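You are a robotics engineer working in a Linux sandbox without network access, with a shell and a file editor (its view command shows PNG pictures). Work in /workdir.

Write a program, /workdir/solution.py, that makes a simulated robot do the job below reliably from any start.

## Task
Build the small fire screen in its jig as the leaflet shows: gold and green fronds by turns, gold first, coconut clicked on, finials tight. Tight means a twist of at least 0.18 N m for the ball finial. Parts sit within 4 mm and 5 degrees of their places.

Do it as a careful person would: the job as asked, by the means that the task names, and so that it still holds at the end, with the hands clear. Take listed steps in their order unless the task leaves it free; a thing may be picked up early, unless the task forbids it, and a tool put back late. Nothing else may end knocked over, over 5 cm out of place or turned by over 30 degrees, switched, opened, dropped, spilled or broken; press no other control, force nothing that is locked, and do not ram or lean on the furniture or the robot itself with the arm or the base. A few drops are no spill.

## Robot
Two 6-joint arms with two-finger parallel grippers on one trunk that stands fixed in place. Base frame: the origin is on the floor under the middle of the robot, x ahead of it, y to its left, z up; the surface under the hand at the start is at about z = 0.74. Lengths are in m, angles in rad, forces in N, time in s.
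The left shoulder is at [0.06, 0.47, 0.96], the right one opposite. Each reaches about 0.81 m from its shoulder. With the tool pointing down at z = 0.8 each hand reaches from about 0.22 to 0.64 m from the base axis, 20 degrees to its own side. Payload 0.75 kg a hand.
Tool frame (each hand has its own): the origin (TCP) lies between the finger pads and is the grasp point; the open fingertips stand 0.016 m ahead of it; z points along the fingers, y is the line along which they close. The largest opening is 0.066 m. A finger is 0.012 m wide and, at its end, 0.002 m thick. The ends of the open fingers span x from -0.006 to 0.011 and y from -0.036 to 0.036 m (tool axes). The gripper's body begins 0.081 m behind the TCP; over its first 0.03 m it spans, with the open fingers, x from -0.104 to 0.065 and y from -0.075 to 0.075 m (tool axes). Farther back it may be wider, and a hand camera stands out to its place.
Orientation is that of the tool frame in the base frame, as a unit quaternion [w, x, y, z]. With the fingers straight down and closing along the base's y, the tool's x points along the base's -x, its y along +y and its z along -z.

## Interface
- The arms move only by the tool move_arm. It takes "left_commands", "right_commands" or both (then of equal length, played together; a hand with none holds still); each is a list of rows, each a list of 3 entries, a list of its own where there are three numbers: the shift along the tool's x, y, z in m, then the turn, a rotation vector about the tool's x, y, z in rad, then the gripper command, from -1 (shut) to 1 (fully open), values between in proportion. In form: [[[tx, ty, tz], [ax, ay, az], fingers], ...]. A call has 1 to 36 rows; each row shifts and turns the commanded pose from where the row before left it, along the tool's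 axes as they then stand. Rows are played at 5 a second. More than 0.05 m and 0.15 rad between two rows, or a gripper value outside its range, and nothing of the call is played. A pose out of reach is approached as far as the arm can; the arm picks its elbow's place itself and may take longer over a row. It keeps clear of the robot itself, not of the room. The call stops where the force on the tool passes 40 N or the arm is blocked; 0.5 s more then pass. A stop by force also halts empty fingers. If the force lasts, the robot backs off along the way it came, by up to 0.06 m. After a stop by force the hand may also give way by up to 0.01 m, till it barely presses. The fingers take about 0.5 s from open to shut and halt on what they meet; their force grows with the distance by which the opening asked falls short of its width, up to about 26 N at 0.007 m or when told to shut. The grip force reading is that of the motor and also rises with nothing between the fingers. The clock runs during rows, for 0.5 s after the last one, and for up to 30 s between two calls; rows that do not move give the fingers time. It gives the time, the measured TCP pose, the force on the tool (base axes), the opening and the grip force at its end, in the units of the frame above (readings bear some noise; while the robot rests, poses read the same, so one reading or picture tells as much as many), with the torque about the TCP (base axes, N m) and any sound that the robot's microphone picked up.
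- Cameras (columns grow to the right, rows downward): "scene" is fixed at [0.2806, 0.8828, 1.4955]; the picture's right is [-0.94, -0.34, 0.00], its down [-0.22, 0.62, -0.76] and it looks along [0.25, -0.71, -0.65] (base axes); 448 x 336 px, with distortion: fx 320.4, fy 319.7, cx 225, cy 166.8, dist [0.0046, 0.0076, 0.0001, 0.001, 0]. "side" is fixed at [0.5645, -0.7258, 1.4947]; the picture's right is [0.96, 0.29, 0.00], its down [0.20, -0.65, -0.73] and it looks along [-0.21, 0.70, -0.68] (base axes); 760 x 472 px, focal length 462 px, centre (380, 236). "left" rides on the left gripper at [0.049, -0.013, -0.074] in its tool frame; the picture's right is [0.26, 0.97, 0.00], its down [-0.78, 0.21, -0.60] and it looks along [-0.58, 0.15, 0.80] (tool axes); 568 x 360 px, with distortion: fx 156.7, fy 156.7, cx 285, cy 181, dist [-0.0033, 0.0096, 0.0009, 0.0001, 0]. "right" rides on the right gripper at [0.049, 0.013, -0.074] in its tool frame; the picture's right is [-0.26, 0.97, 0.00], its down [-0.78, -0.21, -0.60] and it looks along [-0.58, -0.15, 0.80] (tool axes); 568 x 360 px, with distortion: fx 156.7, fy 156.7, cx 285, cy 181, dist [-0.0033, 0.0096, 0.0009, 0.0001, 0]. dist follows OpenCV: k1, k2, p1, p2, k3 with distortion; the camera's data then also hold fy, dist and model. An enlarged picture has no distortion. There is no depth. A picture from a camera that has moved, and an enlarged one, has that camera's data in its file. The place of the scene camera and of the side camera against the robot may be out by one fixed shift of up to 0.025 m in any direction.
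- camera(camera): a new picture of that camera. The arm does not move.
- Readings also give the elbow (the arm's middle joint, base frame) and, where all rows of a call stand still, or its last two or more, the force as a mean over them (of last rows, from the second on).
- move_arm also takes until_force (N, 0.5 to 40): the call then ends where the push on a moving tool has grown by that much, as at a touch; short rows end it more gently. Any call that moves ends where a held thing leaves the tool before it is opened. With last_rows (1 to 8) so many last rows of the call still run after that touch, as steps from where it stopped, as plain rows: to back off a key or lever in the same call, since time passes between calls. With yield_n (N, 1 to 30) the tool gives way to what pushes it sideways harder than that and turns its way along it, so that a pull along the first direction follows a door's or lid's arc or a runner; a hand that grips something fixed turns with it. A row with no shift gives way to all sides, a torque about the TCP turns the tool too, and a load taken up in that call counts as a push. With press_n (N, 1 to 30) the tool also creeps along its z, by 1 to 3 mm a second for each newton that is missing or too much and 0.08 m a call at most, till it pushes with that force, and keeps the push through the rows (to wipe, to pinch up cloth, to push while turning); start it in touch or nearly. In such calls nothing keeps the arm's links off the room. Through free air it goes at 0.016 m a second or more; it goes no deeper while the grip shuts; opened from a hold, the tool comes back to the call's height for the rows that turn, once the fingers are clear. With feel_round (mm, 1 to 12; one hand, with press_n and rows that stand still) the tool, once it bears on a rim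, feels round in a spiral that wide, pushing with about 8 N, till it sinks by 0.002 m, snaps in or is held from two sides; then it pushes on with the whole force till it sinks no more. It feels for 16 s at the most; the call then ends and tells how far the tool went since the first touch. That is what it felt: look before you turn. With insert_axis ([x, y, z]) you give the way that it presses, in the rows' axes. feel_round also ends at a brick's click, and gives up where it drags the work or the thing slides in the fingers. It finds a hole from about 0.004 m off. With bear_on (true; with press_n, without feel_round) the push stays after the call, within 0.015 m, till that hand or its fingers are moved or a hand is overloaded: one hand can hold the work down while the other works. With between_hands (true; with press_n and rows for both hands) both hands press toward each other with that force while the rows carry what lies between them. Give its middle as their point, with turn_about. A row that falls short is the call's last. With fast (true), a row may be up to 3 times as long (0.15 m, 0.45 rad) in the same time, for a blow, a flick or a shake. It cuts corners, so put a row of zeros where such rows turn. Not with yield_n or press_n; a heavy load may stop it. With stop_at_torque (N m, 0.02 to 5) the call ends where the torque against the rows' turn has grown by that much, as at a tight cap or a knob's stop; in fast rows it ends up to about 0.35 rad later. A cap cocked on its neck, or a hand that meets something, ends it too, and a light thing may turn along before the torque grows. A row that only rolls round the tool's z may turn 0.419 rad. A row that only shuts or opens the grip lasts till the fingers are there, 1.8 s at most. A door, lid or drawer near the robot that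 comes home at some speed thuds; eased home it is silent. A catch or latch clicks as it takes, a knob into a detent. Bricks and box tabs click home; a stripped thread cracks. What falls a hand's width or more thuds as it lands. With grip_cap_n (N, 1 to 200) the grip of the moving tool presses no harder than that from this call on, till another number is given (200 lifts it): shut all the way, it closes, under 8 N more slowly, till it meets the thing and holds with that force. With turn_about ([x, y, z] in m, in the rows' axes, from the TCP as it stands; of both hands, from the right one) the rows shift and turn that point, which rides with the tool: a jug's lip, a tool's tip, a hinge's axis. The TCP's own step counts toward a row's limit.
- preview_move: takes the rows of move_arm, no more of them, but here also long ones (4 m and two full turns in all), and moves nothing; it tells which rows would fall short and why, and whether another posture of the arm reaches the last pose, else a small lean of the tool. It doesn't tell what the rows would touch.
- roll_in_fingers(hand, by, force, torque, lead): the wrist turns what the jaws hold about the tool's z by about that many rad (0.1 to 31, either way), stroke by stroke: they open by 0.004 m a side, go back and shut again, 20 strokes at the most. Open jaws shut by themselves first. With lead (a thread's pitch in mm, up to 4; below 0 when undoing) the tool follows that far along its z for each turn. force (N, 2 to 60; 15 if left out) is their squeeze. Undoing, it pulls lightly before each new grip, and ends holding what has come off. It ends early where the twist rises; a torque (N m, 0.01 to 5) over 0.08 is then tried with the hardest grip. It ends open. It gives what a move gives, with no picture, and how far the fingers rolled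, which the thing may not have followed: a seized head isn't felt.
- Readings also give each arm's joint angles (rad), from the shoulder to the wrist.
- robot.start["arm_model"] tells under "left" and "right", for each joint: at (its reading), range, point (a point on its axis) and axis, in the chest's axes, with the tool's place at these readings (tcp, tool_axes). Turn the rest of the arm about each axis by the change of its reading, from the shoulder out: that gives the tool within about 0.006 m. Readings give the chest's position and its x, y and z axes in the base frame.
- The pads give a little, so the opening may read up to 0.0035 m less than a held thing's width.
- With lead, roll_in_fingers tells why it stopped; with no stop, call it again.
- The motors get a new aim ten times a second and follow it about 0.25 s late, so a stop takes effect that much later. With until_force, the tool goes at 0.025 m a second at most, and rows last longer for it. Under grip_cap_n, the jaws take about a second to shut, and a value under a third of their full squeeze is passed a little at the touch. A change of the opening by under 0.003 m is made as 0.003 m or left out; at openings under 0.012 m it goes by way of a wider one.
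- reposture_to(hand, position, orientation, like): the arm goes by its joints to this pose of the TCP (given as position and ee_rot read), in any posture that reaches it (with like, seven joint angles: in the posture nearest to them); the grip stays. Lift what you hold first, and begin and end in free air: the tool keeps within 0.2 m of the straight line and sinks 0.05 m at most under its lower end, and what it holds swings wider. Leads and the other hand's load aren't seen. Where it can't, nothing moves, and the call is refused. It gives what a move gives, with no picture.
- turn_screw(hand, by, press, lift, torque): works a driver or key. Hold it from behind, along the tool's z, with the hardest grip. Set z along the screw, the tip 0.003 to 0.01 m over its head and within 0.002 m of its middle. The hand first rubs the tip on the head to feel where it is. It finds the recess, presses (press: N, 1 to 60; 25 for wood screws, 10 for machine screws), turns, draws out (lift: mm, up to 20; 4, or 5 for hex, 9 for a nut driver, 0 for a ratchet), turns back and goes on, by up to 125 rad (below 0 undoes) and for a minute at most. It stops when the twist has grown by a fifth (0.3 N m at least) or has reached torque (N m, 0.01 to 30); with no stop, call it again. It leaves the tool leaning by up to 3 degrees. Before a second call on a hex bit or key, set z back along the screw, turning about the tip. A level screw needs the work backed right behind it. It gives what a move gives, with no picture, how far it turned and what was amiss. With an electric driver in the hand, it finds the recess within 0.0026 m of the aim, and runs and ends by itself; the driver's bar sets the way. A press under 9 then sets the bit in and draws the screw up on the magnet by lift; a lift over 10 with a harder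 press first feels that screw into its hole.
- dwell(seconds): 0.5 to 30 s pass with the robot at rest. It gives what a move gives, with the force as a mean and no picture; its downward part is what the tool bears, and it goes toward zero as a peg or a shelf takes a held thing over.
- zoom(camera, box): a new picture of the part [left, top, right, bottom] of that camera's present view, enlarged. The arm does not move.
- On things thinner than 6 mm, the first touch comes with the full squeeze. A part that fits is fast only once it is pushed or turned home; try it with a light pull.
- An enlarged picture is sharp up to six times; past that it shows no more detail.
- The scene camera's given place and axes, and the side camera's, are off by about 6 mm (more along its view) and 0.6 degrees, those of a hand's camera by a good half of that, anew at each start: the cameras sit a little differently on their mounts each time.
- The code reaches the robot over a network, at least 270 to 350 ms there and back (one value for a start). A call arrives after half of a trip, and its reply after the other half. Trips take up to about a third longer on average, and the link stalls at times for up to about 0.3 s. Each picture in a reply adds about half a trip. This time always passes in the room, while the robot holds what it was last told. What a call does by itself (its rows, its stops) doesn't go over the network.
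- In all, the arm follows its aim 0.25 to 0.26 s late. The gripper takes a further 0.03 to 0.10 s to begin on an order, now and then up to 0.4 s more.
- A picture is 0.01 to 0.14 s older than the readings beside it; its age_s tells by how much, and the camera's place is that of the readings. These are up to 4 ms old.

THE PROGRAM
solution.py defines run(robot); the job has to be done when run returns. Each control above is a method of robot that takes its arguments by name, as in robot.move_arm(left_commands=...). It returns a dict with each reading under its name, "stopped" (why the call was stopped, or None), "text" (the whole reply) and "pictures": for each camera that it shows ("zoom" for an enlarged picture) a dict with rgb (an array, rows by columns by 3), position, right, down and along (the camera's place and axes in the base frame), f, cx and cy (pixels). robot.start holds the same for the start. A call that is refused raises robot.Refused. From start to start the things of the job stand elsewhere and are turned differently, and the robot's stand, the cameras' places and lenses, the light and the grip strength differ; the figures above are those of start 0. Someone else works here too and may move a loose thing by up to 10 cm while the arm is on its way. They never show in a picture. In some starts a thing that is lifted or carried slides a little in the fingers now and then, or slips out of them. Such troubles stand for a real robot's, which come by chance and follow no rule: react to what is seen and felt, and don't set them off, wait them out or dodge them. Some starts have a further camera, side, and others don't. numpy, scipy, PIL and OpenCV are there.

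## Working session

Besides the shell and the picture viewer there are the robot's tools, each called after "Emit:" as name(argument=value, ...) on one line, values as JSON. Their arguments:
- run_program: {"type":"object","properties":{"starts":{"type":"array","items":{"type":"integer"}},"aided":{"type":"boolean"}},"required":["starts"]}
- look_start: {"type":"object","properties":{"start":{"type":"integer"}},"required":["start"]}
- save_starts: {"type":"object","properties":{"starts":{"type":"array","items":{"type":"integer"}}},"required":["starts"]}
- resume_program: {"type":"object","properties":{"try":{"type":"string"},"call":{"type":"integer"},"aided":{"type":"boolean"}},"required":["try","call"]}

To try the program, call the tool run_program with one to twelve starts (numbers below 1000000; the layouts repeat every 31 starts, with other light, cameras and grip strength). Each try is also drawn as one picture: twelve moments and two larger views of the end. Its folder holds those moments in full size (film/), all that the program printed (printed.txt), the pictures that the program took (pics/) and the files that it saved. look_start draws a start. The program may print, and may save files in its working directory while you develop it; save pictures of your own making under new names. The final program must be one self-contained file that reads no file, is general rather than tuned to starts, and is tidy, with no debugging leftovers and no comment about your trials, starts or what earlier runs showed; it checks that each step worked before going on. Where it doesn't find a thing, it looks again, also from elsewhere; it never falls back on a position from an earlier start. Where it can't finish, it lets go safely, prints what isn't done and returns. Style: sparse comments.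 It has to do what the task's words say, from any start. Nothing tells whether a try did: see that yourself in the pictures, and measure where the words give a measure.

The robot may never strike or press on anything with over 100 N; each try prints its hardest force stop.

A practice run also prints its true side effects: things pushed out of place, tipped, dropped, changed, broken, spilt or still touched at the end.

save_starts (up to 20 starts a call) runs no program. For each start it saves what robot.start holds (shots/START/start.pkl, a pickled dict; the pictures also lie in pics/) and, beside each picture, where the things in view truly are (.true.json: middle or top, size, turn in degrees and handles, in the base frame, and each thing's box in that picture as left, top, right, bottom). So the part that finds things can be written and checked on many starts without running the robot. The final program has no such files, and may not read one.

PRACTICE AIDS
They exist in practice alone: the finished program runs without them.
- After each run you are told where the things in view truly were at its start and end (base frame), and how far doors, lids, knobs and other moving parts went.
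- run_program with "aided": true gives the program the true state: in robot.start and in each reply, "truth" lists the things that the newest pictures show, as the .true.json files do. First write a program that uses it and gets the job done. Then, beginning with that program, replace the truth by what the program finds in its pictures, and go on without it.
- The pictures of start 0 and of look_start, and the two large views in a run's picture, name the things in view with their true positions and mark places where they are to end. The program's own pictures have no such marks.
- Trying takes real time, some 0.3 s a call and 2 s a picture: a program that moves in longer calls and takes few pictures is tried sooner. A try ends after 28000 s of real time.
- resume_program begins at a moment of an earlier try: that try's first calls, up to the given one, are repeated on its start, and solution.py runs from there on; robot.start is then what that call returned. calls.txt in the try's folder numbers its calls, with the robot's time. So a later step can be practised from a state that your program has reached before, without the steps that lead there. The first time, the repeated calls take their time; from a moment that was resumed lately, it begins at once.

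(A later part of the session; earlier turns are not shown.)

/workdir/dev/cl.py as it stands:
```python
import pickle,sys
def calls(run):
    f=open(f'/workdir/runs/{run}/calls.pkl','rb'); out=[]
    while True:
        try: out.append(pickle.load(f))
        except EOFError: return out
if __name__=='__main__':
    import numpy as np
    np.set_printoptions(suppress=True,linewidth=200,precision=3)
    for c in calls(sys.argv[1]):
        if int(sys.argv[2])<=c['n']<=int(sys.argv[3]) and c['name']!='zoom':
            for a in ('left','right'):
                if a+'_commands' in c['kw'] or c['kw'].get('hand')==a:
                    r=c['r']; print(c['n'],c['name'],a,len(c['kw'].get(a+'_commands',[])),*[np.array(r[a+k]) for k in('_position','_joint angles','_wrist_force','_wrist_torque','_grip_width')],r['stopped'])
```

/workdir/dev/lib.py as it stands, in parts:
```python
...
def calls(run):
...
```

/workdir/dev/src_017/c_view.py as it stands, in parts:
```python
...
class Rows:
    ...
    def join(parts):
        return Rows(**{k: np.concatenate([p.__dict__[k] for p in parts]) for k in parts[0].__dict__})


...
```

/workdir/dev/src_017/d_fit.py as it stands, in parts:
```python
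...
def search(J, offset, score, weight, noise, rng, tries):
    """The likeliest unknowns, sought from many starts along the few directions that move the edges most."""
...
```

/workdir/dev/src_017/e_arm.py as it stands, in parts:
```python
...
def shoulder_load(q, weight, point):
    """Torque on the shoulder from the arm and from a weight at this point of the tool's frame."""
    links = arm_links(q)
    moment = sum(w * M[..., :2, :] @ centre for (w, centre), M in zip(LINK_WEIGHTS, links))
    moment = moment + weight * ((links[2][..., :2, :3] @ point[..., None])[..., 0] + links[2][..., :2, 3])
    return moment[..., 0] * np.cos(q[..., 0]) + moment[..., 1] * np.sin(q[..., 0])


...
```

View /workdir/v/a.png

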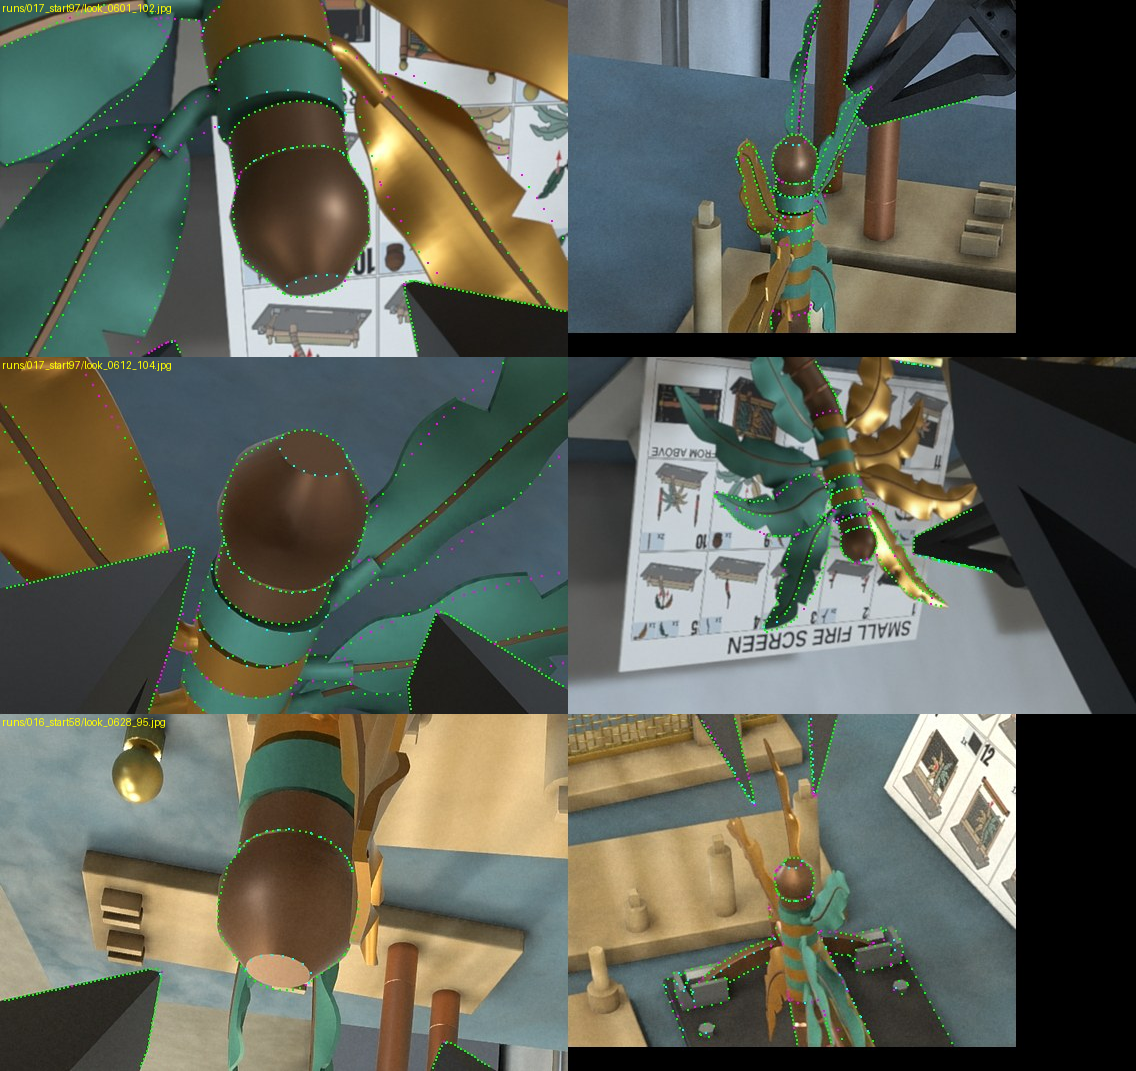

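```bash
cd /workdir; cat > dev/t.py <<'E'
import sys,re,glob
for f in sorted(glob.glob(f'/workdir/runs/01[67]_start*/log.txt')):
    out=[];last=None
    for l in open(f):
        m=re.search(r'misfit \[ *([-\d.]+) +([-\d.]+)',l)
        if m: last=float(m[1])
        if '=====' in l and ('frond' in l or 'coconut' in l or 'trunk' in l or 'socketed' in l): out.append(f'{last:.1f}')
    if len(out)>8: print(f.split('/')[-2],' '.join(out[:22]))
E
python dev/t.py; cat dev/rp.py | head -40
```

```text
016_start54 0.1 -1.0 0.2 0.7 2.0 2.1 3.2 2.2 1.2
016_start55 1.7 -0.1 0.4 1.5 1.5 3.3 2.2 2.4 1.5 3.1
016_start58 0.3 -0.5 1.1 0.6 1.7 2.1 1.7 2.8 1.6 3.7 0.6
016_start60 0.1 -0.1 0.2 0.6 1.7 2.0 3.3 2.1 2.6 2.3 1.1
017_start101 0.1 -0.3 -0.0 0.3 1.9 2.0 1.8 1.9 2.0 4.7 3.4
017_start102 0.7 -0.9 -0.2 1.0 0.7 2.0 1.8 2.0 1.8 2.8 3.2
017_start103 0.3 0.2 0.0 0.4 1.6 2.0 0.4 1.5 1.7 2.7 3.2
017_start106 -0.0 -1.3 0.1 1.5 0.8 2.1 1.2 4.0 1.0 3.7
017_start107 -0.2 0.1 -0.4 1.3 1.0 2.0 2.2 2.5 1.7 4.4 3.1
017_start116 -0.1 -1.6 0.4 0.3 1.9 2.1 1.7 2.7 1.0 1.8 3.4
017_start121 0.2 -1.1 -0.3 -0.0 1.4 2.4 1.0 2.8 1.9 2.9 3.3
017_start94 1.6 -0.9 0.2 1.4 1.6 1.1 3.3 2.0 3.6 3.4 3.4
017_start95 -0.1 -0.3 0.3 1.4 1.0 2.1 3.5 2.3 1.3 3.5 3.1
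017_start97 1.1 -0.8 -0.0 1.5 1.8 1.8 3.4 1.8 1.7 2.8 3.5
"offline state from a run's checkpoint"
from lib import *
from p1 import Fake
def at_ck(run,k=0):
    f=sorted(glob.glob(f'/workdir/runs/{run}/ck_*.pkl'),key=lambda f:int(f.split('_')[-2]))[k]; d=pickle.load(open(f,'rb'))
    r=Fake(run); r.start=d['start']
    for p in r.start['pictures'].values(): p['rgb']=np.zeros(p['shape'],np.uint8)
    J=Job(r); restore(J,d['snap']); J.cs={c['n']:c for c in r.cs}; return J
def view_of(J,n,move=True):
    c=J.cs[n]; cam=c['kw']['camera']
    if move:
        for a in J.arms: a.read(c['last']); a.pictured=True
    p=dict(c['r']['pictures']['zoom']); p['rgb']=np.ascontiguousarray(cv2.imread(c['file'])[:,:,::-1])
    v=View(p,cam,J.sight.frame(cam),J.sight.robot_solids()); v.cast=J.sight.lenses[cam].cast; return v
def body(J,name,k=0): return [b for b in J.scene.bodies if b.name==name][k]
```

```bash
cd /workdir; ./lr 017_start106 612 643 170 | head -34; echo; ./lr 017_start101 1060 1106 190 | head -40
```

```text
612 glide 0.0 [1.4 -0.1 1.] [0.1 0. 0.2] [-4.4 3.2 -0.5] [0.02 0.02 -0.01] 
614 look coconut [ld] [-0.1 -0.3 -0.6] [0.6 0.4 -1.5] coconut:0.85/927 trunk:0.48/189 socketed :0.88/1330 foot:0.94/527 jig:0.86/1741 rising gr:0.83/1134 upright g:0.74/5
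614 misfit [5.78 0.51 0.49] [-0.5 1.2 5.8] [0.5 -0. -1.6]
615 glide 3 [0.1 0.5 2.4] [-0.1 0.1 -0.1] [3. -0.4 -1.5] [-0.02 0.06 -0.03] 
616 glide 0.0 [0.6 0.5 0.4] [0.1 0.1 0.] [0.7 -0.3 1.] [0.05 0.03 -0.09] 
618 look coconut [ld] [-0.1 -0.2 0.1] [-0.2 0.2 -0.1] coconut:0.77/916 trunk:0.56/212 socketed :0.87/1417 foot:0.92/527 jig:0.88/1655 rising gr:0.78/1414 upright g:0.67/4
619 glide 0.0 [1.2 -0.3 1.3] [-0. -0.4 -0.1] [4.7 -2.2 -0.8] [0.04 -0.07 0.06] 
620 glide 0.0 [-0. 0. 0.6] [-0. -0. 0.2] [4.9 -1.6 -0.5] [-0.03 0.1 -0.06] 
621 glide 0 [2.1 0.4 8.5] [-0.9 -0.4 0.4] [0.9 0.3 8.] [-0.02 0.09 -0.15] 
621 level 0 11.4
622 glide -5 [0.4 0.3 0.9] [-0.1 -0.1 0.] [3.5 -2.7 3.2] [-0.02 0.06 -0.14] 
622 level 1 11.3
623 glide 0.0 [-0.6 0.1 0.9] [-0. 0. -0.3] [-0.1 -0.4 -1.8] [-0.03 -0.06 0.09] 
625 look coconut [ld] [0.2 0. 0.1] [0.6 -0.3 -1.1] coconut:0.79/937 trunk:0.58/129 socketed :0.86/1242 foot:0.95/486 jig:0.87/1529 rising gr:0.87/1237 upright g:0.65/362 
625 misfit [12.4 0.7 0.75] [1.6 0.1 12.4] [0.7 0.3 -1.5]
626 glide -8 [-0.2 1. -1.7] [0.4 -0.3 -0.6] [3.4 -1.6 2.6] [0.04 0.06 -0.15] 
626 level 2 9.6
627 glide 0.0 [0.2 0.6 0.4] [-0.1 0. -0.1] [4.3 -1.3 0.3] [0.08 0.08 -0.17] 
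629 look coconut [ld] [-0.2 0. -0.1] [0.2 0.2 -0.4] coconut:0.86/951 trunk:0.56/150 socketed :0.94/1221 foot:0.89/513 jig:0.87/1689 rising gr:0.88/1218 upright g:0.64/424
629 misfit [10. 0.41 0.42] [0.5 1. 10.] [-0. 0.4 -0.6]
630 glide 3 [0.6 1.8 1.2] [-0. 0. 0.2] [3.7 0.1 -2.2] [-0.02 0.05 -0.07] 
631 glide 0.0 [0.8 0.7 0.5] [0. -0.2 -0.3] [1.8 1. 1.8] [0.06 0.01 -0.13] 
633 look coconut [ld] [0.3 -0. -0.2] [0. -0. -0.2] coconut:0.79/919 trunk:0.46/201 socketed :0.93/1286 foot:0.94/492 jig:0.86/1586 rising gr:0.88/1245 upright g:0.65/438 
634 glide 0 [3. 0.2 7.3] [-1. -0.2 0.6] [1.8 0.9 9.4] [0. 0.11 -0.21] 
634 level 0 10.2
635 glide -5 [0.2 0.7 -1.1] [0.2 -0.2 0.] [4.1 -0.9 4.5] [0.06 0.07 -0.23] 
635 level 1 8.1
636 glide 0.0 [0. 0.3 0.5] [-0.1 0.1 0.2] [-1.2 1.4 0.1] [0.03 0. -0.09] 
638 look coconut [ld] [-0.4 0.1 0.1] [1.2 0.7 -0.8] coconut:0.87/963 trunk:0.58/179 socketed :0.86/1258 foot:0.97/476 jig:0.86/1692 rising gr:0.89/1246 upright g:0.65/386
638 misfit [8.51 0.6 0.98] [-0.7 1.6 8.5] [0.8 0.5 -1.]
639 glide -8 [0.1 1. 0.6] [-0. -0.2 -0.1] [2.8 0. 4.9] [0.1 0.08 -0.27] 
639 level 2 8.2
640 glide 0.0 [0.5 0.3 0.7] [-0. -0.3 -0.1] [-1.4 2.6 1.5] [0.11 0.03 -0.18] 
642 look coconut [ld] [-0. 0.2 -0.2] [0.3 0.1 -0.9] coconut:0.82/966 trunk:0.62/144 socketed :0.90/1347 foot:0.98/477 jig:0.91/1460 rising gr:0.85/1098 upright g:0.63/377

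1060 ===== finial call 1060
1060 plan finial [2.44] ['fit right at [0, 0, 28] tilt 44>49 lee 0.33 0.42 q4 1.5 0.7']
1061 travel left 2 20 [-0.2 -2. 0.] [0.3 -0.3 0.1] [-0.16 -0.97 2.33 -0.48 1.11 0.68]
1062 travel right 2 23 [0.2 -0.9 2.4] [0.1 -0.2 0.3] [0.57 0.88 1.28 0.34 1.69 -2.69]
1064 look finial [rl] [-0.6 0.9 0.5] [-0.6 -0. 1.] finial:0.99/914 green rac:0.94/745 foot rack:0.96/940
1065 glide 0.0 [1. 1.7 0.9] [0. -0.2 -0.1] [3.7 3.1 -3.] [-0.08 0.07 0.05] 
1066 glide 0.0 [0.9 1.6 1.] [0.2 -0.2 -0.] [1.3 1.2 -0.2] [-0.02 0.04 -0.01] 
1067 glide 0.0 [0.5 1. -0.1] [0.1 -0.1 0.2] [1.2 0. 1.] [-0.02 0.01 -0.04] 
1068 grip finial 25.0 26.6
1069 glide 0 [-0.6 0.1 -1.3] [-0.3 0.4 0.1] [4.7 1.8 -4.3] [0.01 -0.11 0.02] 
1071 look finial [rl] [0.4 0.8 -0.] [0.4 0.7 1.5] finial:0.84/846 green rac:0.97/698 foot rack:0.96/862
1072 travel right 3 31 [-1. -1. -2.9] [-0.4 0.2 0.5] [0.73 0.46 1.02 0.04 0.82 -0.15]
1075 look finial [rls] [0.8 1.1 0.7] [-0.4 0.4 1.7] finial:0.91/893 upright:0.62/292
1076 glide 0.0 [2. -2. -3.3] [0.1 0.4 -0.4] [-6.2 -3.9 -4.8] [0.03 -0.06 -0.11] 
1077 glide 0.0 [0.8 -0.2 -3.4] [-0.1 0.1 -0.1] [7.8 5.2 1.4] [-0.15 0.09 0.06] 
1079 look finial [rs] [-0.7 -0.3 -0.2] [-0.2 0.3 1.] finial:0.90/779 upright:0.50/96
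1080 glide 0.0 [2. -2.5 -3.8] [-0.3 0.9 -0.5] [-6.6 -6.4 -4.7] [0.12 0.13 -0.02] 
1081 glide 0.0 [2.3 -2.3 -3.7] [-0.2 0.8 -0.7] [6.9 3.6 0.6] [-0.04 0.31 0.06] 
1082 glide 0.0 [1.1 -0.7 -0.1] [0. -0.2 -0.1] [5.6 1.3 -0.2] [-0.1 0.03 0.03] 
1083 glide 0.0 [-2.5 2.9 4.6] [0.5 -0.6 0.3] [2.3 2. -0.4] [0.05 -0.05 -0.05] 
1084 glide -3 [-1.6 2.3 0.9] [0.1 -0.4 0.8] [7.4 4.4 2.9] [-0.14 0.04 0.03] 
1086 look finial [rs] [-0.3 -0.9 0.2] [-1.8 0.4 1.7] finial:0.92/836 upright:0.68/136
1086 misfit [8.44 0.76 1.61] [-0.6 1.2 8.4] [-1.6 0.1 2.5]
1087 glide -4 [-2.5 2.1 -0.2] [0. -0. 0.1] [-2.9 -4.5 -1.7] [0.04 -0.04 0.05] 
1087 stroke 78 {'stop_at_torque': 0.2} 25.0 27.1 0.05 False
1089 glide 0.0 [-1.3 1.4 5.2] [0.3 -0.8 0.4] [-5.7 -4.2 -2.3] [0.03 -0.08 -0.04] heard: pop, thud
1091 look finial [rs] [-3.8 -2.8 -1.6] [0.4 -1.3 0.8] finial:0.14/878 upright:0.93/112
1092 look finial [rsl] [-4.3 -1.9 -1.1] [0.3 -0.9 -0.2] finial:0.11/1051 upright:0.85/236
1092 look finial [rsl] [8.1 -4.6 -10.] [-2.9 3.4 -3.6] finial:0.10/1019 upright:0.86/228
1092 TROUBLE the finial is not where it was expected
1093 -- call 1093
1094 travel right 2 16 [1.2 -1.4 0.2] [0.2 -0.9 0.1] [0.13 -1. 2.34 0.45 1.13 -0.72]
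1097 look finial [dsr] [-9.1 -1.1 -2.9] [-4.8 -0.7 -2.1] finial:0.16/924 upright:0.82/386 jig:0.91/248
1098 look finial [dsrl] [2.4 -1.9 1.2] [2.6 -0.8 1.5] finial:0.10/1170 upright:0.84/537 jig:0.91/248
1098 look finial [dsrl] [2.7 -8.8 -8.5] [-15.2 5.3 6.2] finial:0.13/1100 upright:0.85/380 jig:0.91/248
1105 find finial [array([0.2, 592.]), array([0.28, 440.]), array([0.43, 632.]), array([0.38, 584.]), array([0.16, 556.]), array([0.2, 596.]), array([0.63, 568.]), array([0.58, 644.]), array(
1105 plan finial [inf inf inf] []
1105 TROUBLE no grip brings the finial to its place
1106 -- call 1106
1106 plan finial [inf inf inf] []
```

```bash
cd /workdir; cat > dev/t.py <<'E'
import sys,re,glob
for f in sorted(glob.glob(f'/workdir/runs/01[67]_start*/log.txt')):
    out=[];on=False
    for l in open(f):
        if 'plan finial' in l and 'inf' not in l.split('finial')[1]: on=True; out.append('\n   '+re.search(r"'(\w+ \w+)",l)[1])
        if not on: continue
        m=re.search(r'misfit \[ *([-\d.]+) +([-\d.]+)',l)
        if m: out.append(f'h{float(m[1]):.1f}')
        m=re.search(r'stroke (\d+)',l)
        if m: out.append(m[1]+('!' if 'True' in l else ''))
        if 'heard' in l: out.append(l.split('heard')[1].strip())
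        if 'TROUBLE' in l and 'no grip' not in l: out.append('T')
    if out: print(f.split('/')[-2],' '.join(out[:80]))
E
python dev/t.py | cut -c1-200; grep -n "def opening_for" -A3 src/*.py; ./lr 017_start97 1070 1086 170
```

```text
016_start58 
   fit left h8.0 120 h7.5 120 120 120 120 120 120 h5.4 120 120 120 120 120 120 h3.0 120 120 120 120 120 120! h0.6 36 36 h0.3 
   fit right h7.0 84 h7.3 84 84 84 84 84 84 h5.2 84 84 84 84 84 84 h3.7 84 84 84 84 84 84 h1.9 84 84 84 84 84 84 h0.3 84 84 36 36 h-0.4
017_start101 
   fit left 
   fit left h7.0 120 h6.7 126 126 126 126 126 126 h4.6 126 126 126 126 126 126 h2.1 126 126 126 126 126 36 h0.1 36 36 h-0.5 
   fit right h8.4 78 : pop, thud T T
017_start102 
   fit left 
   fit left h7.3 120 h7.2 120 120 120 120 120 120 h5.1 120 120 120 120 120 120 h2.8 120 120 120 120 120 120 h0.3 120 36 36 h0.5 
   fit left h7.5 84 h7.4 84 84 84 84 84 84 h5.7 84 84 84 84 84 84 h4.1 84 84 84 84 84 84 h2.4 84 84 84 84 84 84 h0.7 84 84 36 36 84 36 h0.5 36 36 36 84 36 36 h0.7 84 36 36 84
017_start106 
   fit left h7.4 120 h7.0 120 120 120 120 120 120 h4.9 120 120 120 120 120 120 h2.5 120 120 120 120 120 120 h0.2 36 36 h0.5 
   fit right h6.9 84 h6.7 84 84 84 84 84 84 h5.0 84 84 84 84 84 84 h3.3 84 84 84 84 84 84 h1.9 84 84 84 84 84 84 h0.2 84 84 84 36 36 36 h-0.2 36 36 36 36 36 h-0.2
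017_start107 
   fit left h7.1 120 h6.7 120 120 120 120 120 120 h4.2 120 120 120 120 120 120 h1.6 120 120 120 120 120 120 h-0.5 36 36 36 36 h-0.3 
   fit right h7.1 102 h6.6 102 102 102! 36 36 102! h5.1 36 36 102 102 102 102 h3.5 102 102 102 102 102 102 h1.4 102 102! 36 36 102! 36 h0.1 36 102 102! 36 36 36 h-0.4 36 h-0.2
017_start97 
   fit left h7.6 102 h7.0 108 108 108 108 108 108 h4.9 108 108 108 108 108! 36 h3.2 36 108 108 108 108 108 h1.2 108 108 108! 36 36 h0.7 
   fit right h10.8 h10.8 h8.7 42 h8.7 42! 36 36 42! 36 36 h7.6 42! 36 36 42 42! 36 T 
   fit right h6.0 42 h6.4 96 96 96 96 96 96 h4.6 96 96! 36 36 96 96 h3.1 96 96 96 96 96 96 h1.2 96 96 36 36
src/g_plan.py:24:def opening_for(width):
src/g_plan.py-25-    return np.maximum(width + 11 * MM, 17 * MM)
src/g_plan.py-26-
src/g_plan.py-27-
1070 glide 0.0 [-0.2 -0. 3.] [0.2 -0.3 0.] [-2.3 -0.7 0.7] [-0.09 -0.02 0.03] 
1071 glide 0.0 [0.7 0.4 -4.] [-0. 0.5 0.] [-4. -2.1 -0.9] [0.03 -0.03 -0.05] 
1073 STOP move_arm stopped in row 9 (right hand): the torque grew by the amount asked; the coanded pose is now the measured one
1073 glide -4 [-0.3 0. -6.6] [0.7 2.1 -0.5] [0.4 -0.4 -1.9] [-0.02 -0.07 -0.04] stopped in row 9 (right hand): the torque grew by the amount asked; the commanded pose is 
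1073 stroke 42 {'stop_at_torque': 0.15} 23.8 33.4 -0.04 True
1075 glide 0.0 [5.5 1.8 -18.] [-0.5 1. -0.] [5.7 2.7 0.8] [-0.01 -0.04 -0.07] 
1076 glide 0.0 [0.9 0.4 -9.1] [-0.3 1. -0.] [0.8 -0.1 -1.6] [-0.06 -0.02 0.03] 
1077 glide 0.0 [0.1 0.5 1.8] [0.1 -0.2 0.4] [4.1 1.5 -0.8] [0.06 -0.01 -0.03] 
1078 glide 0.0 [0.5 -0.2 0.8] [-0.2 -0.4 0.1] [5.9 0.9 0.7] [-0.03 0.05 0.1] 
1080 glide -4 [-1.9 -0.4 -1.4] [0.7 1.6 -0.4] [0.6 -0.3 1.5] [0.18 0.35 0.04] 
1080 stroke 36 {} 25.0 33.8 0.04 False
1082 glide 0.0 [2.9 0.5 -3.6] [0.2 0.2 -0.2] [3.6 1.3 0.6] [-0.01 -0.11 -0.06] 
1084 look finial [rs] [-0.8 3.7 1.1] [-0.2 0.1 0.4] finial:0.35/827 upright:0.36/112
1085 look finial [rsl] [-0.5 1.5 -0.] [0.4 1. -0.8] finial:0.45/991 upright:0.50/200
1085 look finial [rsl] [-0.6 1.7 0.] [0.6 1. 3.] finial:0.44/981 upright:0.50/208
1085 TROUBLE the finial is not where it was expected
1086 -- call 1086
```

```bash
cd /workdir; sed -n '/^class Arm/,$p' src/e_arm.py; ./lr 017_start97 1000 1069 150 | grep -v "lean" | head -50
```

```text
class Arm:
    """Relates readings to true poses, and wanted joint angles to the commands that give them."""

    def __init__(self, belief, name, start):
        self.belief, self.name, self.side = belief, name, 1 if name == 'left' else -1
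        self.signs = np.array([-self.side, 1, 1, -self.side, 1, -self.side])
        self.shoulder = np.array([0.06, 0.47 * self.side, 0.96])
        s = self.side
        mount = pose(square_up([[0.257 * s, -0.7756, -0.5767], [0.9664, 0.206 * s, 0.153 * s], [0, -0.5966, 0.8025]]),
                     (0.0485, -0.013 * s, -0.0737))
        self.base = Frame(belief, None, belief.add(pose(p=self.shoulder), doubt(0.3, 4)))
        self.offsets = belief.add(np.zeros(6), np.diag(np.square([0.015, 0.015, 0.015, 0.033, 0.033, 0.033])))
        self.mount = belief.add(mount, doubt(0.5, (3.5, 3.5, 6)))
        self.play_slots = [belief.add(np.eye(4), PLAY) for _ in range(7)]
        self.held, self.pictured, self.opening = None, False, WIDE_OPEN
        self.sense, self.push = np.zeros(6), np.zeros(6)
        self.q = self.angles(start)
        self.read(start)
        self.commanded = self.command_for(self.q)

    def angles(self, reply):
        """The coarse joint readings, refined by the finer position reading."""
        q = np.delete(reply[self.name + '_joint angles'], 2) * self.signs
        tip, twists = arm_links(q)[2][:3, 3], joint_twists(q)
        J = twists[:, 3:] + cross(twists[:, :3], tip)
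        return q + J @ np.linalg.solve(J.T @ J + 0.04 * np.eye(3), reply[self.name + '_position'] - self.shoulder - tip)

    def read(self, reply):
        belief, q, old = self.belief, self.angles(reply), self.play_slots[0]
        travel = np.abs(q - self.q) @ [2, 2, 2, 1, 1, 1]
        if travel > 0.012:
            if self.pictured:
                self.play_slots, self.pictured = self.play_slots[1:] + [old], False
            belief.fade(old, self.play_slots[0], np.exp(-0.02 - 0.25 * travel), PLAY)
        self.q, self.width = q, reply[self.name + '_grip_width']
        self.tool = Frame(belief, Joints(self.base, self.offsets, q), self.play_slots[0])
        self.camera = Frame(belief, self.tool, self.mount)
        self.fingers = [Frame(belief, self.tool, offset=shift(y=side * self.width / 2), shape=shape)
                        for side, shape in zip((1, -1), FINGERS)]
        self.solids = self.fingers + [Frame(belief, self.tool, offset=np.eye(4), shape=PALM)]
        self.solids += [Frame(belief, None, offset=M, shape=LINK) for M in self.links(q)[:2]]
        if self.held:
            self.held.parent = self.tool

    def links(self, q):
        upper, fore, tool = (self.base.pose @ M for M in arm_links(q + self.belief.values[self.offsets]))
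        return upper, fore, tool @ self.tool.local

    def solve(self, T, bend=None):
        """The readings at which the tool truly has these poses."""
        offsets = self.belief.values[self.offsets]
        bend = np.sign(self.q[4] + offsets[4]) if bend is None else bend
        return arm_angles(inv(self.base.pose) @ T @ inv(self.tool.local), bend) - offsets

    def overloaded(self, q):
        weight, point = (self.held.weight, apply(self.held.local, self.held.balance)) if self.held else (0, EZ)
        return shoulder_load(q, weight, point) > LIFT_LIMIT

    def command_for(self, q):
        """The pose to command so that the soft joints come to rest at q despite weight, friction and the push."""
        links, twists = arm_links(q), joint_twists(q)
        tool, tip = links[2], links[2][:3, 3]
        weights = [(w, M[:3] @ centre, last) for (w, centre), M, last in zip(LINK_WEIGHTS, links, (1, 2, 5))]
        if self.held:
            weights.append((self.held.weight, apply(tool @ self.held.local, self.held.balance), 5))
        load = sum(joint_torques(twists, point, -w * EZ) * (np.arange(6) <= last) for w, point, last in weights)
        load = load - joint_torques(twists, tip, self.push[3:]) - twists[:, :3] @ self.push[:3]
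        friction = (np.array([2.8, 3.2, 2.7, 3.2, 3.7, 2.8]) + [0, 1.45, 1.1, 0, 0, 0] * np.abs(load)) * 1e-3
        return arm_links(q - SOFTNESS * load - [0, 0.0012, 0, 0, 0, 0] + self.sense * friction)[2]

    def rows(self, path, openings):
        rows, last = [], self.q
        for q, opening in zip(path, openings):
            self.sense, last = np.clip(self.sense + (q - last) / 0.0003, -1, 1), q
            step = inv(self.commanded) @ self.command_for(q)
            step = blend(np.eye(4), step, 1 / max(1, norm(step[:3, 3]) / 0.0495, norm(rotvec(step)) / 0.149))
            rows.append([step[:3, 3].tolist(), rotvec(step).tolist(), float(np.clip(2 * opening / WIDE_OPEN - 1, -1, 1))])
            self.commanded, self.opening = self.commanded @ step, opening
        return rows

    def settle(self, trust):
        """Corrects the commanded pose, which is only reckoned, by where the free arm has come to rest."""
        self.commanded = blend(self.commanded, self.command_for(self.q), trust)


def paced(corners, pace):
    """Joint angles, one set per row, along straight joint moves with the tool going about pace a row."""
    path = []
    for a, b in zip(corners[:-1], corners[1:]):
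        T = arm_links(np.linspace(a, b, 9))[2]
        steps = inv(T[:-1]) @ T[1:]
        turn = min(0.125, 5 * pace)
        count = max(8 * norm(steps[:, :3, 3]).max() / pace, 8 * norm(rotvec(steps)).max() / turn, np.abs(b - a).max() / 0.16)
        path += list(np.linspace(a, b, int(count) + 2)[1:])
    before = path[-2] if len(path) > 1 else corners[0]
    return [0.7 * corners[0] + 0.3 * path[0], *path[:-1], 0.25 * before + 0.75 * path[-1], path[-1]]
1001 glide 0.0 [2.9 -2.6 -11.] [-1.2 1.1 -0.5] [0.2 -0.2 1.1] [-0.01 -0.06 -0.1] 
1003 look finial [rs] [3.8 1. 1.3] [0.2 -0.9 -0.] finial:0.92/853 upright:0.50/112
1003 misfit [8.67 0.82 0.46] [-0.4 1.3 8.7] [0.8 0. -42.3]
1004 glide 0.0 [0.8 -1. -9.1] [-0.9 1. 0.1] [2.1 -0.1 1.6] [0.03 0.01 -0.01] 
1005 glide 0.0 [0.9 -0.4 -8.3] [-0.7 0.8 -0.1] [6.3 2.2 0.6] [-0.08 0.02 0.03] 
1006 glide 0.0 [0.7 -0.1 1.6] [0. -0.5 0.2] [5.7 2.7 0.2] [-0.03 -0.07 -0.1] 
1008 STOP move_arm stopped in row 4 (right hand): the torque grew by the amount asked; the coanded pose is now the measured one
1008 glide -4 [-3.9 0.9 3.4] [-0.6 -0.3 37.6] [-8.4 -1.7 -7.9] [-0.04 0.16 -0.08] stopped in row 4 (right hand): the torque grew by the amount asked; 
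1008 stroke 42 {'stop_at_torque': 0.15} 25.4 33.5 -0.08 True
1010 glide 0.0 [6.8 -0.4 -5.9] [0.4 -0.6 0.6] [-2.3 -0.1 0.7] [-0.03 0. -0.02] 
1011 glide 0.0 [3.4 -2.7 2.8] [0.4 -1.2 0.1] [-0.2 -0.8 -2.6] [0.02 0. 0.03] 
1012 glide 0.0 [1.9 -1.6 3.1] [0.3 -0.8 -0.] [0.9 -0.7 -0.7] [0.06 -0.01 -0.04] 
1013 glide 0.0 [-0.1 0.7 3.2] [0.3 -0.7 0.1] [5.8 1.9 0.9] [-0.03 0.04 0.09] 
1015 glide -4 [-3.3 0.1 1.4] [0.6 1.2 -0.1] [-2.1 -1.2 1.2] [0.22 0.25 0.03] 
1015 stroke 36 {} 25.4 32.5 0.03 False
1017 glide 0.0 [2.8 -0.2 -1.6] [0.1 -0.4 -0.1] [3.1 0.5 1.5] [-0.08 -0.06 -0.09] 
1018 glide 0.0 [-0.7 0.8 -2.7] [-0.2 0.6 0.2] [6.2 2.7 0.1] [0.03 0.05 0.06] 
1019 glide 0.0 [-0.1 0.9 -1.7] [-0.1 0.2 0.3] [2.9 1.2 -0.6] [-0.06 0.02 0.06] 
1020 glide 0.0 [-0.3 0.6 -1.2] [-0.2 -0. 0.3] [3.9 0.8 0.7] [-0.01 0.08 0.08] 
1022 glide -4 [-1. 0.5 -2.9] [0.8 1.5 -0.4] [4.6 1.6 0.5] [0.24 0.36 0.05] 
1022 stroke 36 {} 25.2 32.9 0.05 False
1024 glide 0.0 [1.1 -1.2 -0.1] [0.2 -0.2 0.] [3.6 1.1 1.5] [-0.04 0.05 0.02] 
1026 STOP move_arm stopped in row 9 (right hand): the torque grew by the amount asked; the coanded pose is now the measured one
1026 glide -4 [0.9 -0.4 -2.2] [0.9 1.4 -0.6] [-1. 0. -1.3] [0.01 -0.06 -0.07] stopped in row 9 (right hand): the torque grew by the amount asked; the 
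1026 stroke 42 {'stop_at_torque': 0.15} 25.2 33.4 -0.07 True
1028 glide 0.0 [5.1 0.3 -14.3] [-0.5 1.1 0.1] [0.6 0.8 0.7] [0.01 -0.09 -0.1] 
1029 glide 0.0 [0.3 0.8 -3.7] [-0.1 0.5 0.3] [8.7 2.9 1.] [0.02 0.06 0.03] 
1030 glide 0.0 [1. 0.8 -3.4] [-0.4 0. 0.2] [5.8 2.2 0.6] [0. 0.03 0.13] 
1031 glide 0.0 [0.5 0.4 -3.] [-0.3 0.2 -0.] [5.5 2.3 0.] [-0.04 -0.02 0.03] 
1033 glide -4 [-0.3 -0.1 -4.4] [0.4 1.3 -0.2] [3.9 2.2 1.3] [0.19 0.22 0.07] 
1033 stroke 36 {} 25.0 32.9 0.07 False
1035 glide 0.0 [1.4 -0.8 3.5] [0.4 -0.6 -0.1] [1.9 0.1 2.2] [-0.03 -0.05 -0.09] 
1036 glide 0.0 [-0.9 -1.4 -2.2] [-0. 0.5 -0.1] [7.8 3.7 2.] [-0.03 0.03 0.07] 
1037 glide 0.0 [-0.4 -0.1 -0.9] [-0.1 -0.1 0.2] [-2.2 -0.8 1.] [0.02 0.03 0.07] 
1039 glide -4 [-3.2 0.9 -4.2] [0.3 1.4 -0.3] [0. 0.1 0.4] [0.14 0.23 0.12] 
1039 stroke 36 {} 24.5 33.2 0.12 False
1041 glide 0.0 [1.8 0.1 1.4] [0.3 -0.1 -0.3] [3. 1. 1.2] [-0.03 -0.11 -0.03] 
1043 look finial [rs] [0.1 0.6 -0.9] [0.6 0.7 2.2] finial:0.96/859 upright:0.84/76
1043 misfit [7.61 0.51 1.15] [-0.4 0.8 7.6] [1.3 0.8 -40.4]
1044 glide 0.0 [-0.3 0.7 1.1] [0.1 -0.1 -0.] [-2.6 -1.9 -1.3] [0.07 -0.02 -0.07] 
1046 STOP move_arm stopped in row 4 (right hand): the torque grew by the amount asked; the coanded pose is now the measured one
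1046 glide -4 [-1.9 0.8 15.2] [0.5 -1.5 33.1] [-6.7 -2.4 -3.] [0.03 0.17 -0.06] stopped in row 4 (right hand): the torque grew by the amount asked; th
1046 stroke 42 {'stop_at_torque': 0.15} 24.7 32.8 -0.06 True
1048 glide 0.0 [5. 3.8 -19.1] [-0.6 0.5 1.2] [3. 1.4 1.7] [-0.08 0.11 0.07] 
1049 glide 0.0 [0.9 -0.3 17.5] [0.9 -2.9 0.4] [2.6 2. 0.9] [-0.02 -0.07 -0.07] 
1050 glide 0.0 [-0.8 -0.9 7.3] [0.3 -1. 0.1] [-6.6 -3.2 -1.3] [-0.04 -0.06 -0.01] 
1051 glide 0.0 [2.6 1.4 -15.5] [-0.7 1.6 -0.] [-5.2 -2.5 -0.9] [0.07 0. -0.03] 
1053 glide -4 [0. 0.3 -18.5] [-1.1 1.6 0.3] [1.5 0.3 -3.2] [0. 0.16 0.09] 
1053 stroke 36 {} 20.6 33.6 0.09 False
1055 glide 0.0 [3.6 -0.2 -8.] [-0.2 0.3 -0.1] [1.6 1. 0.2] [0. -0.01 -0.09] 
```

```bash
cd /workdir; grep -n "LIFT_LIMIT\|shoulder_load\|overload" src/*.py | cut -c1-170; sed -n 28,175p src/g_plan.py; grep -h "plan finial" runs/01[67]*/log.txt | grep -v "inf inf" | cut -c1-150
```

```text
src/e_arm.py:8:LIFT_LIMIT = 11.7  # N m of load beyond which the shoulder can be lowered but not raised
src/e_arm.py:57:def shoulder_load(q, weight, point):
src/e_arm.py:138:    def overloaded(self, q):
src/e_arm.py:140:        return shoulder_load(q, weight, point) > LIFT_LIMIT
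src/g_plan.py:127:                cost += 3 * np.clip(shoulder_load(q[j], part.weight, lever[j]) - LIFT_LIMIT + 0.4, 0, 0.8)
src/g_plan.py:424:            length += 50 * (arm.overloaded(nodes) & (nodes[:, 1, None] < nodes[:, 1]))
src/k_fitting.py:21:        """The tool pose that gives the part this pose, leaning no more than reach and an overloaded shoulder demand."""
src/k_fitting.py:26:        reserve = 1.5 * DEG * arm.overloaded(q[LEANS == 0]) * np.clip(height / self.seat.depth, 0, 1)
src/k_fitting.py:27:        rise = arm.overloaded(arm.q) * np.maximum(arm.q[1] - q[:, 1], 0)
src/k_fitting.py:29:        if LEANS[k]: note('    lean', round(LEANS[k] / DEG, 2), arm.overloaded(q[k]), q[k])  #dev
def hand_balls(opening):
    """Balls round hands of these openings, in the tool's frame."""
    finger = FINGER_COVER.centres + np.multiply.outer(opening, EY / 2)[..., None, :]
    palm = np.broadcast_to(PALM_COVER.centres, finger.shape[:-2] + PALM_COVER.centres.shape)
    return np.concatenate([finger, finger * (1, -1, 1), palm], -2), np.concatenate([FINGER_COVER.radii] * 2 + [PALM_COVER.radii])


def arm_balls(upper, fore):
    line = np.linspace(0.04, FOREARM, 7)[:, None] * EZ
    return np.concatenate([apply(upper, line[3:]), apply(fore, line)], -2), np.full(11, 0.05)


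def gap(solids, X, radii, limit):
    """Least clearance, up to limit, of each set of balls along the first axis."""
    flat, radii = X.reshape(-1, 3), np.broadcast_to(radii, X.shape[:-1]).ravel()
    least, pad = radii + limit, radii.max() + limit
    low, high = flat.min(0) - pad, flat.max(0) + pad
    for shape, M, _ in solids:
        middle, half = apply(M, shape.middle), np.abs(M[:3, :3]) @ shape.half
        if (middle - half < high).all() and (middle + half > low).all():
            i = np.flatnonzero((flat[:, 2] - least < middle[2] + half[2]) & (np.abs(flat[:, 1] - middle[1]) < half[1] + least))
            least[i] = shape.distance(apply(inv(M), flat[i]), least[i])
    return (least - radii).reshape(len(X), -1).min(1)


def hand_gap(solids, T, opening, limit):
    """Least clearance of each open hand over its row of poses, by surface points and corners where its balls come close."""
    clear, spread = np.full(len(T), limit), pose(p=np.outer(opening, EY / 2))[:, None]
    corners = KDTree(np.concatenate([apply(M, shape.corners) for shape, M, _ in solids]), balanced_tree=False)
    for cover, M in ((PALM_COVER, T), (FINGER_COVER, T @ spread), (FINGER_COVER, T @ np.diag([1, -1, 1, 1]) @ spread)):
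        X = apply(M, cover.centres)
        coarse = gap(solids, X.reshape(-1, 1, 3), np.resize(cover.radii, (X.size // 3, 1)), limit).reshape(X.shape[:-1])
        hopeful = (clear > -3 * MM) & (coarse.min((1, 2)) > -0.013)
        i, j, k = np.nonzero((coarse < 0.6 * limit) & hopeful[:, None, None])
        if len(i):
            nearest = apply(inv(M)[i, j], corners.data[corners.query(X[i, j, k], [1])[1]])
            coarse[i, j, k] = np.minimum(gap(solids, apply(M[i, j], cover.members[k]), cover.grain, limit),
                                         gap([(cover.shape, np.eye(4), 0)], nearest, cover.grain, limit))
        clear = np.minimum(clear, coarse.min((1, 2)))
    return clear


def above_table(poses, G):
    """For each grasp and each pose of its part, whether the hand stays off the table."""
    return np.all([(G[:, :3] @ (*X, 1)) @ poses[:, 2, :3].T + poses[:, 2, 3] > TABLE_Z for X in HAND_HULL], 0)


def strain(weight, lever, T):
    """How hard a weight at this lever, given in the tool's frame, twists the pads; 1 is all that they bear."""
    return np.sum((weight * cross(lever, T[..., 2, :3]) / PIVOT_TORQUE) ** 2, -1)


def crowding(clearance):
    return np.where(clearance > 0, 4 * np.exp(-clearance / (2 * MM)), np.inf)


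def elbowing(givers, takers):
    """A rough cost of how close the two hands come, for each pair of grips."""
    axis, girth = np.outer([0.005, -0.04, -0.09], EZ), np.array([0.007, 0.024, 0.04])
    distance = cdist(*(apply(grips.pose, axis).reshape(-1, 3) for grips in (givers, takers)))
    room = (distance.reshape(len(givers), 3, len(takers), 3) / (girth[:, None, None] + girth)).min((1, 3))
    cost = 6 / np.maximum(room, 1) ** 3 + 12 * np.exp(-cdist(givers.point, takers.point) / 0.02)
    return np.where((room > 1) & (givers.arm[:, None] != takers.arm), cost, np.inf)


def soft_least(costs):
    return -np.logaddexp.reduce(-costs, axis=1)


def hands_apart(width, takers, widths):
    """Cost of hands at these poses in the frame of another, which holds something of this width and then backs off."""
    giver = [(shape, shift(y=side * opening / 2, z=-back * BACK_OFF), 0) for shape, side in zip(FINGERS + [PALM], (1, -1, 0))
             for opening, back in ((width, 0), (opening_for(width), 0), (opening_for(width), 0.7))]
    T = np.stack([takers @ shift(z=-k * BACK_OFF) for k in (0, 0.4, 1)], 1)
    return crowding((hand_gap(giver, T, opening_for(widths), 0.016) - 3 * MM) / 2)


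class Station:
    """What it costs each grip to take or leave a part at each of some poses; clearances are checked on demand."""

    def __init__(self, planner, part, grips, poses, way, solids):
        self.planner, self.part, self.grips, self.poses, self.way, self.solids = planner, part, grips, poses, way, solids
        shape = len(grips), len(poses)
        self.cost, self.q, self.checked = np.full(shape, np.inf), np.zeros(shape + (6,)), np.zeros(shape, bool)
        wrists = np.swapaxes(apply(poses, grips.pose[:, :3, 3] - HAND * grips.pose[:, :3, 2]), 0, 1)
        above, mark = above_table(poses, grips.pose), np.zeros(shape)
        for k, arm in enumerate(planner.arms):
            g, i = np.nonzero((grips.arm == k)[:, None] & (norm(wrists - arm.shoulder) < 0.61) & above)
            T = poses[i] @ grips.pose[g]
            lever = ((part.balance - grips.point[g])[:, None] @ grips.pose[g, :3, :3])[:, 0]
            mark[g, i] = np.sum(T * np.sqrt(np.arange(2, 18)).reshape(4, 4), (1, 2)) + k
            for bend in (1, -1):
                q = arm.solve(T, bend)
                j = np.flatnonzero(leeway(q) > 0.04)
                others = arm.solve(self.sweep(T[j])[:, 3:], bend)
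                free = np.minimum(leeway(q[j]), leeway(others).min(1))
                swing = np.abs(np.diff(np.insert(others, 1, q[j], 1), axis=1)).max((1, 2))
                cost = 3 * np.exp(-free / 0.12) + swing ** 2 + 0.05 * np.abs(q[j][:, [3, 5]]).sum(1) + (bend < 0)
                cost += 3 * strain(part.weight, lever[j], T[j]) + 6 * np.maximum(q[j, 2] - 2.5, 0)
                cost += 3 * np.clip(shoulder_load(q[j], part.weight, lever[j]) - LIFT_LIMIT + 0.4, 0, 0.8)
                better = (free > 0.04) & (swing < 1.3) & (cost < self.cost[g[j], i[j]])
                j = j[better]
                self.cost[g[j], i[j]], self.q[g[j], i[j]] = cost[better], q[j]
        self.twin = np.unique(mark.round(8), return_inverse=True)[1].reshape(shape)

    def sweep(self, T):
        """Tool poses: at the part, three on the way back from it, then along the part's way."""
        backs = [T @ shift(z=-k * BACK_OFF) for k in (0, 0.25, 0.6, 1)]
        return np.stack(backs + [step @ T for step in self.way], 1)

    def check(self, g, i):
        """Adds the cost of tight clearances, also to entries with the same tool pose; true if the first had it already."""
        done, new = self.checked[g[0], i[0]], ~self.checked[g, i] & np.isfinite(self.cost[g, i])
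        if new.any():
            twins, first = np.unique(self.twin[g[new], i[new]], return_index=True)
            g, i = g[new][first], i[new][first]
            grips, extra = self.grips[g], np.zeros(self.twin.max() + 1)
            clear = hand_gap(self.solids, self.sweep(self.poses[i] @ grips.pose), grips.width + 7 * MM, 0.011)
            for k, arm in enumerate(self.planner.arms):
                j = grips.arm == k
                if j.any():
                    clear[j] = np.minimum(clear[j], gap(self.solids, *arm_balls(*arm.links(self.q[g[j], i[j]])[:2]), 0.012))
            itself, pads = [(self.part.shape, np.eye(4), 0)], PAD_POINTS + np.outer(grips.width, EY / 2)[:, None]
            own = hand_gap(itself, self.sweep(grips.pose)[:, :4], opening_for(grips.width), 0.004)
            berth = self.part.cocks * np.clip(0.2 * (-2 * MM - PAD_POINTS[:, 2]), 0, 4 * MM)
            pinch = gap(itself, apply(grips.pose, np.concatenate([pads, pads * (1, -1, 1)], 1)), np.tile(berth, 2), 0.001)
            extra[twins] = crowding(0.7 * (clear + self.planner.daring))
            extra[twins] += np.where(grips.taken, 0, np.where(pinch > -0.7 * MM, crowding(own) - 0.5, np.inf))
            self.cost += extra[self.twin]
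            self.checked |= extra[self.twin] > 0
        return done

    def guarded(self, surcharge):
        return self.cost + surcharge * ~self.checked

    def best(self, g):
        return g, self.cost[g].argmin(-1)

    def variety(self, count, bias=0):
        """Some good grips that differ from each other."""
        bias = bias + self.grips.cost + 1.5 * np.log(self.planner.rng.random(len(self.grips)))
        for _ in range(25):
            total = bias + self.cost.min(1)
            g, i = self.best(np.argsort(total)[:min(count, np.isfinite(total).sum())])
            new = ~self.checked[g, i]
            if not new.any():
                break
            self.check(g[new], i[new])
[815 1351s c119] plan finial [ inf 4.12] ['lay down right at [0, 0, 28] tilt 3>4 lee 0.55 0.42 q4 0.7 1.1', 'fit left at [0, 0, 28] tilt 26>23 lee 0.3
[815 1351s c119] plan finial [1.79] ['fit left at [0, 0, 28] tilt 23>23 lee 0.29 0.49 q4 0.7 1.3']
[941 1700s c122] plan finial [1.92] ['fit right at [0, 0, 28] tilt 45>49 lee 0.43 0.45 q4 0.7 0.7']
[937 1514s c129] plan finial [1.9] ['fit left at [0, 0, 28] tilt 26>27 lee 0.23 0.52 q4 0.7 1.2']
[937 1514s c129] plan finial [7.06] ['fit left at [0, 0, 28] tilt 47>48 lee 0.09 0.62 q4 -0.4 1.1']
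[1060 1851s c132] plan finial [2.44] ['fit right at [0, 0, 28] tilt 44>49 lee 0.33 0.42 q4 1.5 0.7']
[662 1103s c80] plan finial [1.43] ['fit left at [0, 0, 28] tilt 23>25 lee 0.34 0.58 q4 0.7 1.2']
[662 1103s c80] plan finial [1.11] ['fit left at [0, 0, 28] tilt 25>25 lee 0.38 0.58 q4 0.9 1.2']
[792 1475s c83] plan finial [3.78] ['fit left at [0, 0, 28] tilt 47>48 lee 0.36 0.44 q4 0.6 0.7']
[805 1263s c93] plan finial [1.5] ['fit left at [0, 0, 28] tilt 25>25 lee 0.31 0.56 q4 0.7 1.2']
[805 1263s c93] plan finial [ inf 4.16] ['lay down right at [0, 0, 28] tilt 13>12 lee 0.43 0.39 q4 0.9 0.9', 'fit left at [0, 0, 28] tilt 23>24 lee 0.
[925 1597s c96] plan finial [3.5] ['fit right at [0, 0, 28] tilt 58>61 lee 0.37 0.25 q4 1.4 0.5']
[1013 1718s c180] plan finial [ inf 4.45] ['lay down right at [0, 0, 28] tilt 14>13 lee 0.35 0.41 q4 0.5 0.9', 'fit left at [0, 0, 28] tilt 45>48 lee 
[1013 1718s c181] plan finial [ inf 4.68] ['lay down right at [0, 0, 28] tilt 14>14 lee 0.45 0.40 q4 0.7 1.0', 'fit left at [0, 0, 28] tilt 39>36 lee 
[1030 1745s c182] plan finial [1.55] ['fit left at [0, 0, 28] tilt 46>46 lee 0.43 0.55 q4 0.6 0.8']
[1030 1745s c183] plan finial [ inf 4.55] ['lay down right at [0, 0, 28] tilt 2>3 lee 0.51 0.44 q4 0.9 1.0', 'fit left at [0, 0, 28] tilt 33>36 lee 0.
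[1160 2090s c185] plan finial [3.21] ['fit right at [0, 0, 28] tilt 58>62 lee 0.46 0.25 q4 0.9 0.4']
[815 1459s c121] plan finial [ inf 4.58] ['lay down right at [0, 0, 28] tilt 13>7 lee 0.42 0.46 q4 0.6 0.9', 'fit left at [0, 0, 28] tilt 36>36 lee 0.
[815 1459s c122] plan finial [1.98] ['fit left at [0, 0, 28] tilt 36>36 lee 0.34 0.44 q4 0.6 1.0']
[957 1829s c124] plan finial [3.96] ['fit right at [0, 0, 28] tilt 57>56 lee 0.60 0.28 q4 -0.9 0.5']
[1090 2043s c126] plan finial [3.01] ['fit right at [0, 0, 28] tilt 58>58 lee 0.29 0.27 q4 0.5 0.5']
```

```bash
cd /workdir; sed -n 1,62p src/e_arm.py | grep -n "LINK_WEIGHTS\|def shoulder_load" -A4 | cut -c1-140 | head -16; cat > dev/t.py <<'E'
from lib import *
from cl import calls
for run,a,b,arm in (('017_start97',985,1084,'right'),('017_start97',1095,1200,'right'),('017_start101',1072,1090,'right'),('017_start106',945,1100,'right'),('017_start107',1180,1300,'right'),('016_start58',960,1100,'right'),('017_start102',815,900,'left')):
    L=[];Q=[]
    s=1 if arm=='left' else -1
    for c in calls(run):
        if a<=c['n']<=b and c['name']=='move_arm':
            q=np.delete(c['r'][arm+'_joint angles'],2)*np.array([-s,1,1,-s,1,-s]); L.append(shoulder_load(q,0,EZ)); Q.append(q)
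    L=np.array(L);Q=np.array(Q); print(run,L.min().round(2),L.max().round(2),Q[L.argmin()].round(2),Q[L.argmax()].round(2))
E
cd dev; python t.py
```

```text
7:LINK_WEIGHTS = [(7.75, (0, 0, 0.208, 1)), (7.26, (0, 0, 0.186, 1)), (7.85, (-0.01, 0, -0.115, 1))]
8-LIFT_LIMIT = 11.7  # N m of load beyond which the shoulder can be lowered but not raised
9-WIDE_OPEN, FULL_GRIP = 0.066, 200
10-PLAY = doubt(0.2, 0.7)
11-FINGERS = [Shape([s.at(R=np.diag([1, side, 1])) for s in finger_shape()]) for side in (1, -1)]
--
57:def shoulder_load(q, weight, point):
58-    """Torque on the shoulder from the arm and from a weight at this point of the tool's frame."""
59-    links = arm_links(q)
60:    moment = sum(w * M[..., :2, :] @ centre for (w, centre), M in zip(LINK_WEIGHTS, links))
61-    moment = moment + weight * ((links[2][..., :2, :3] @ point[..., None])[..., 0] + links[2][..., :2, 3])
62-    return moment[..., 0] * np.cos(q[..., 0]) + moment[..., 1] * np.sin(q[..., 0])
017_start97 7.8 9.52 [ 0.57  0.41  1.3   0.48  0.46 -0.67] [ 0.38  0.97  0.34  0.92  1.43 -1.18]
017_start97 7.87 9.1 [ 0.67  0.42  1.26 -0.33  0.48  0.27] [ 0.4   0.78  0.63  0.84  1.29 -1.17]
017_start101 8.06 8.86 [ 0.74  0.46  1.02  0.04  0.82 -0.16] [ 0.57  0.71  0.61  0.63  1.26 -0.98]
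017_start106 8.23 9.19 [ 0.73  0.48  1.16  0.32  0.48 -0.3 ] [ 0.98  0.78  0.63 -0.82  1.14  1.09]
017_start107 7.78 9.12 [ 0.54  0.4   1.27  0.57  0.5  -0.71] [ 0.89  0.79  0.63 -1.    1.29  1.2 ]
016_start58 7.82 8.79 [ 0.68  0.41  1.17  0.21  0.69 -0.25] [ 0.9   0.69  0.68 -0.63  1.26  0.94]
017_start102 8.8 8.97 [-0.54  0.7   0.65 -0.64  1.27  0.9 ] [-0.54  0.76  0.55 -0.63  1.34  0.88]
```

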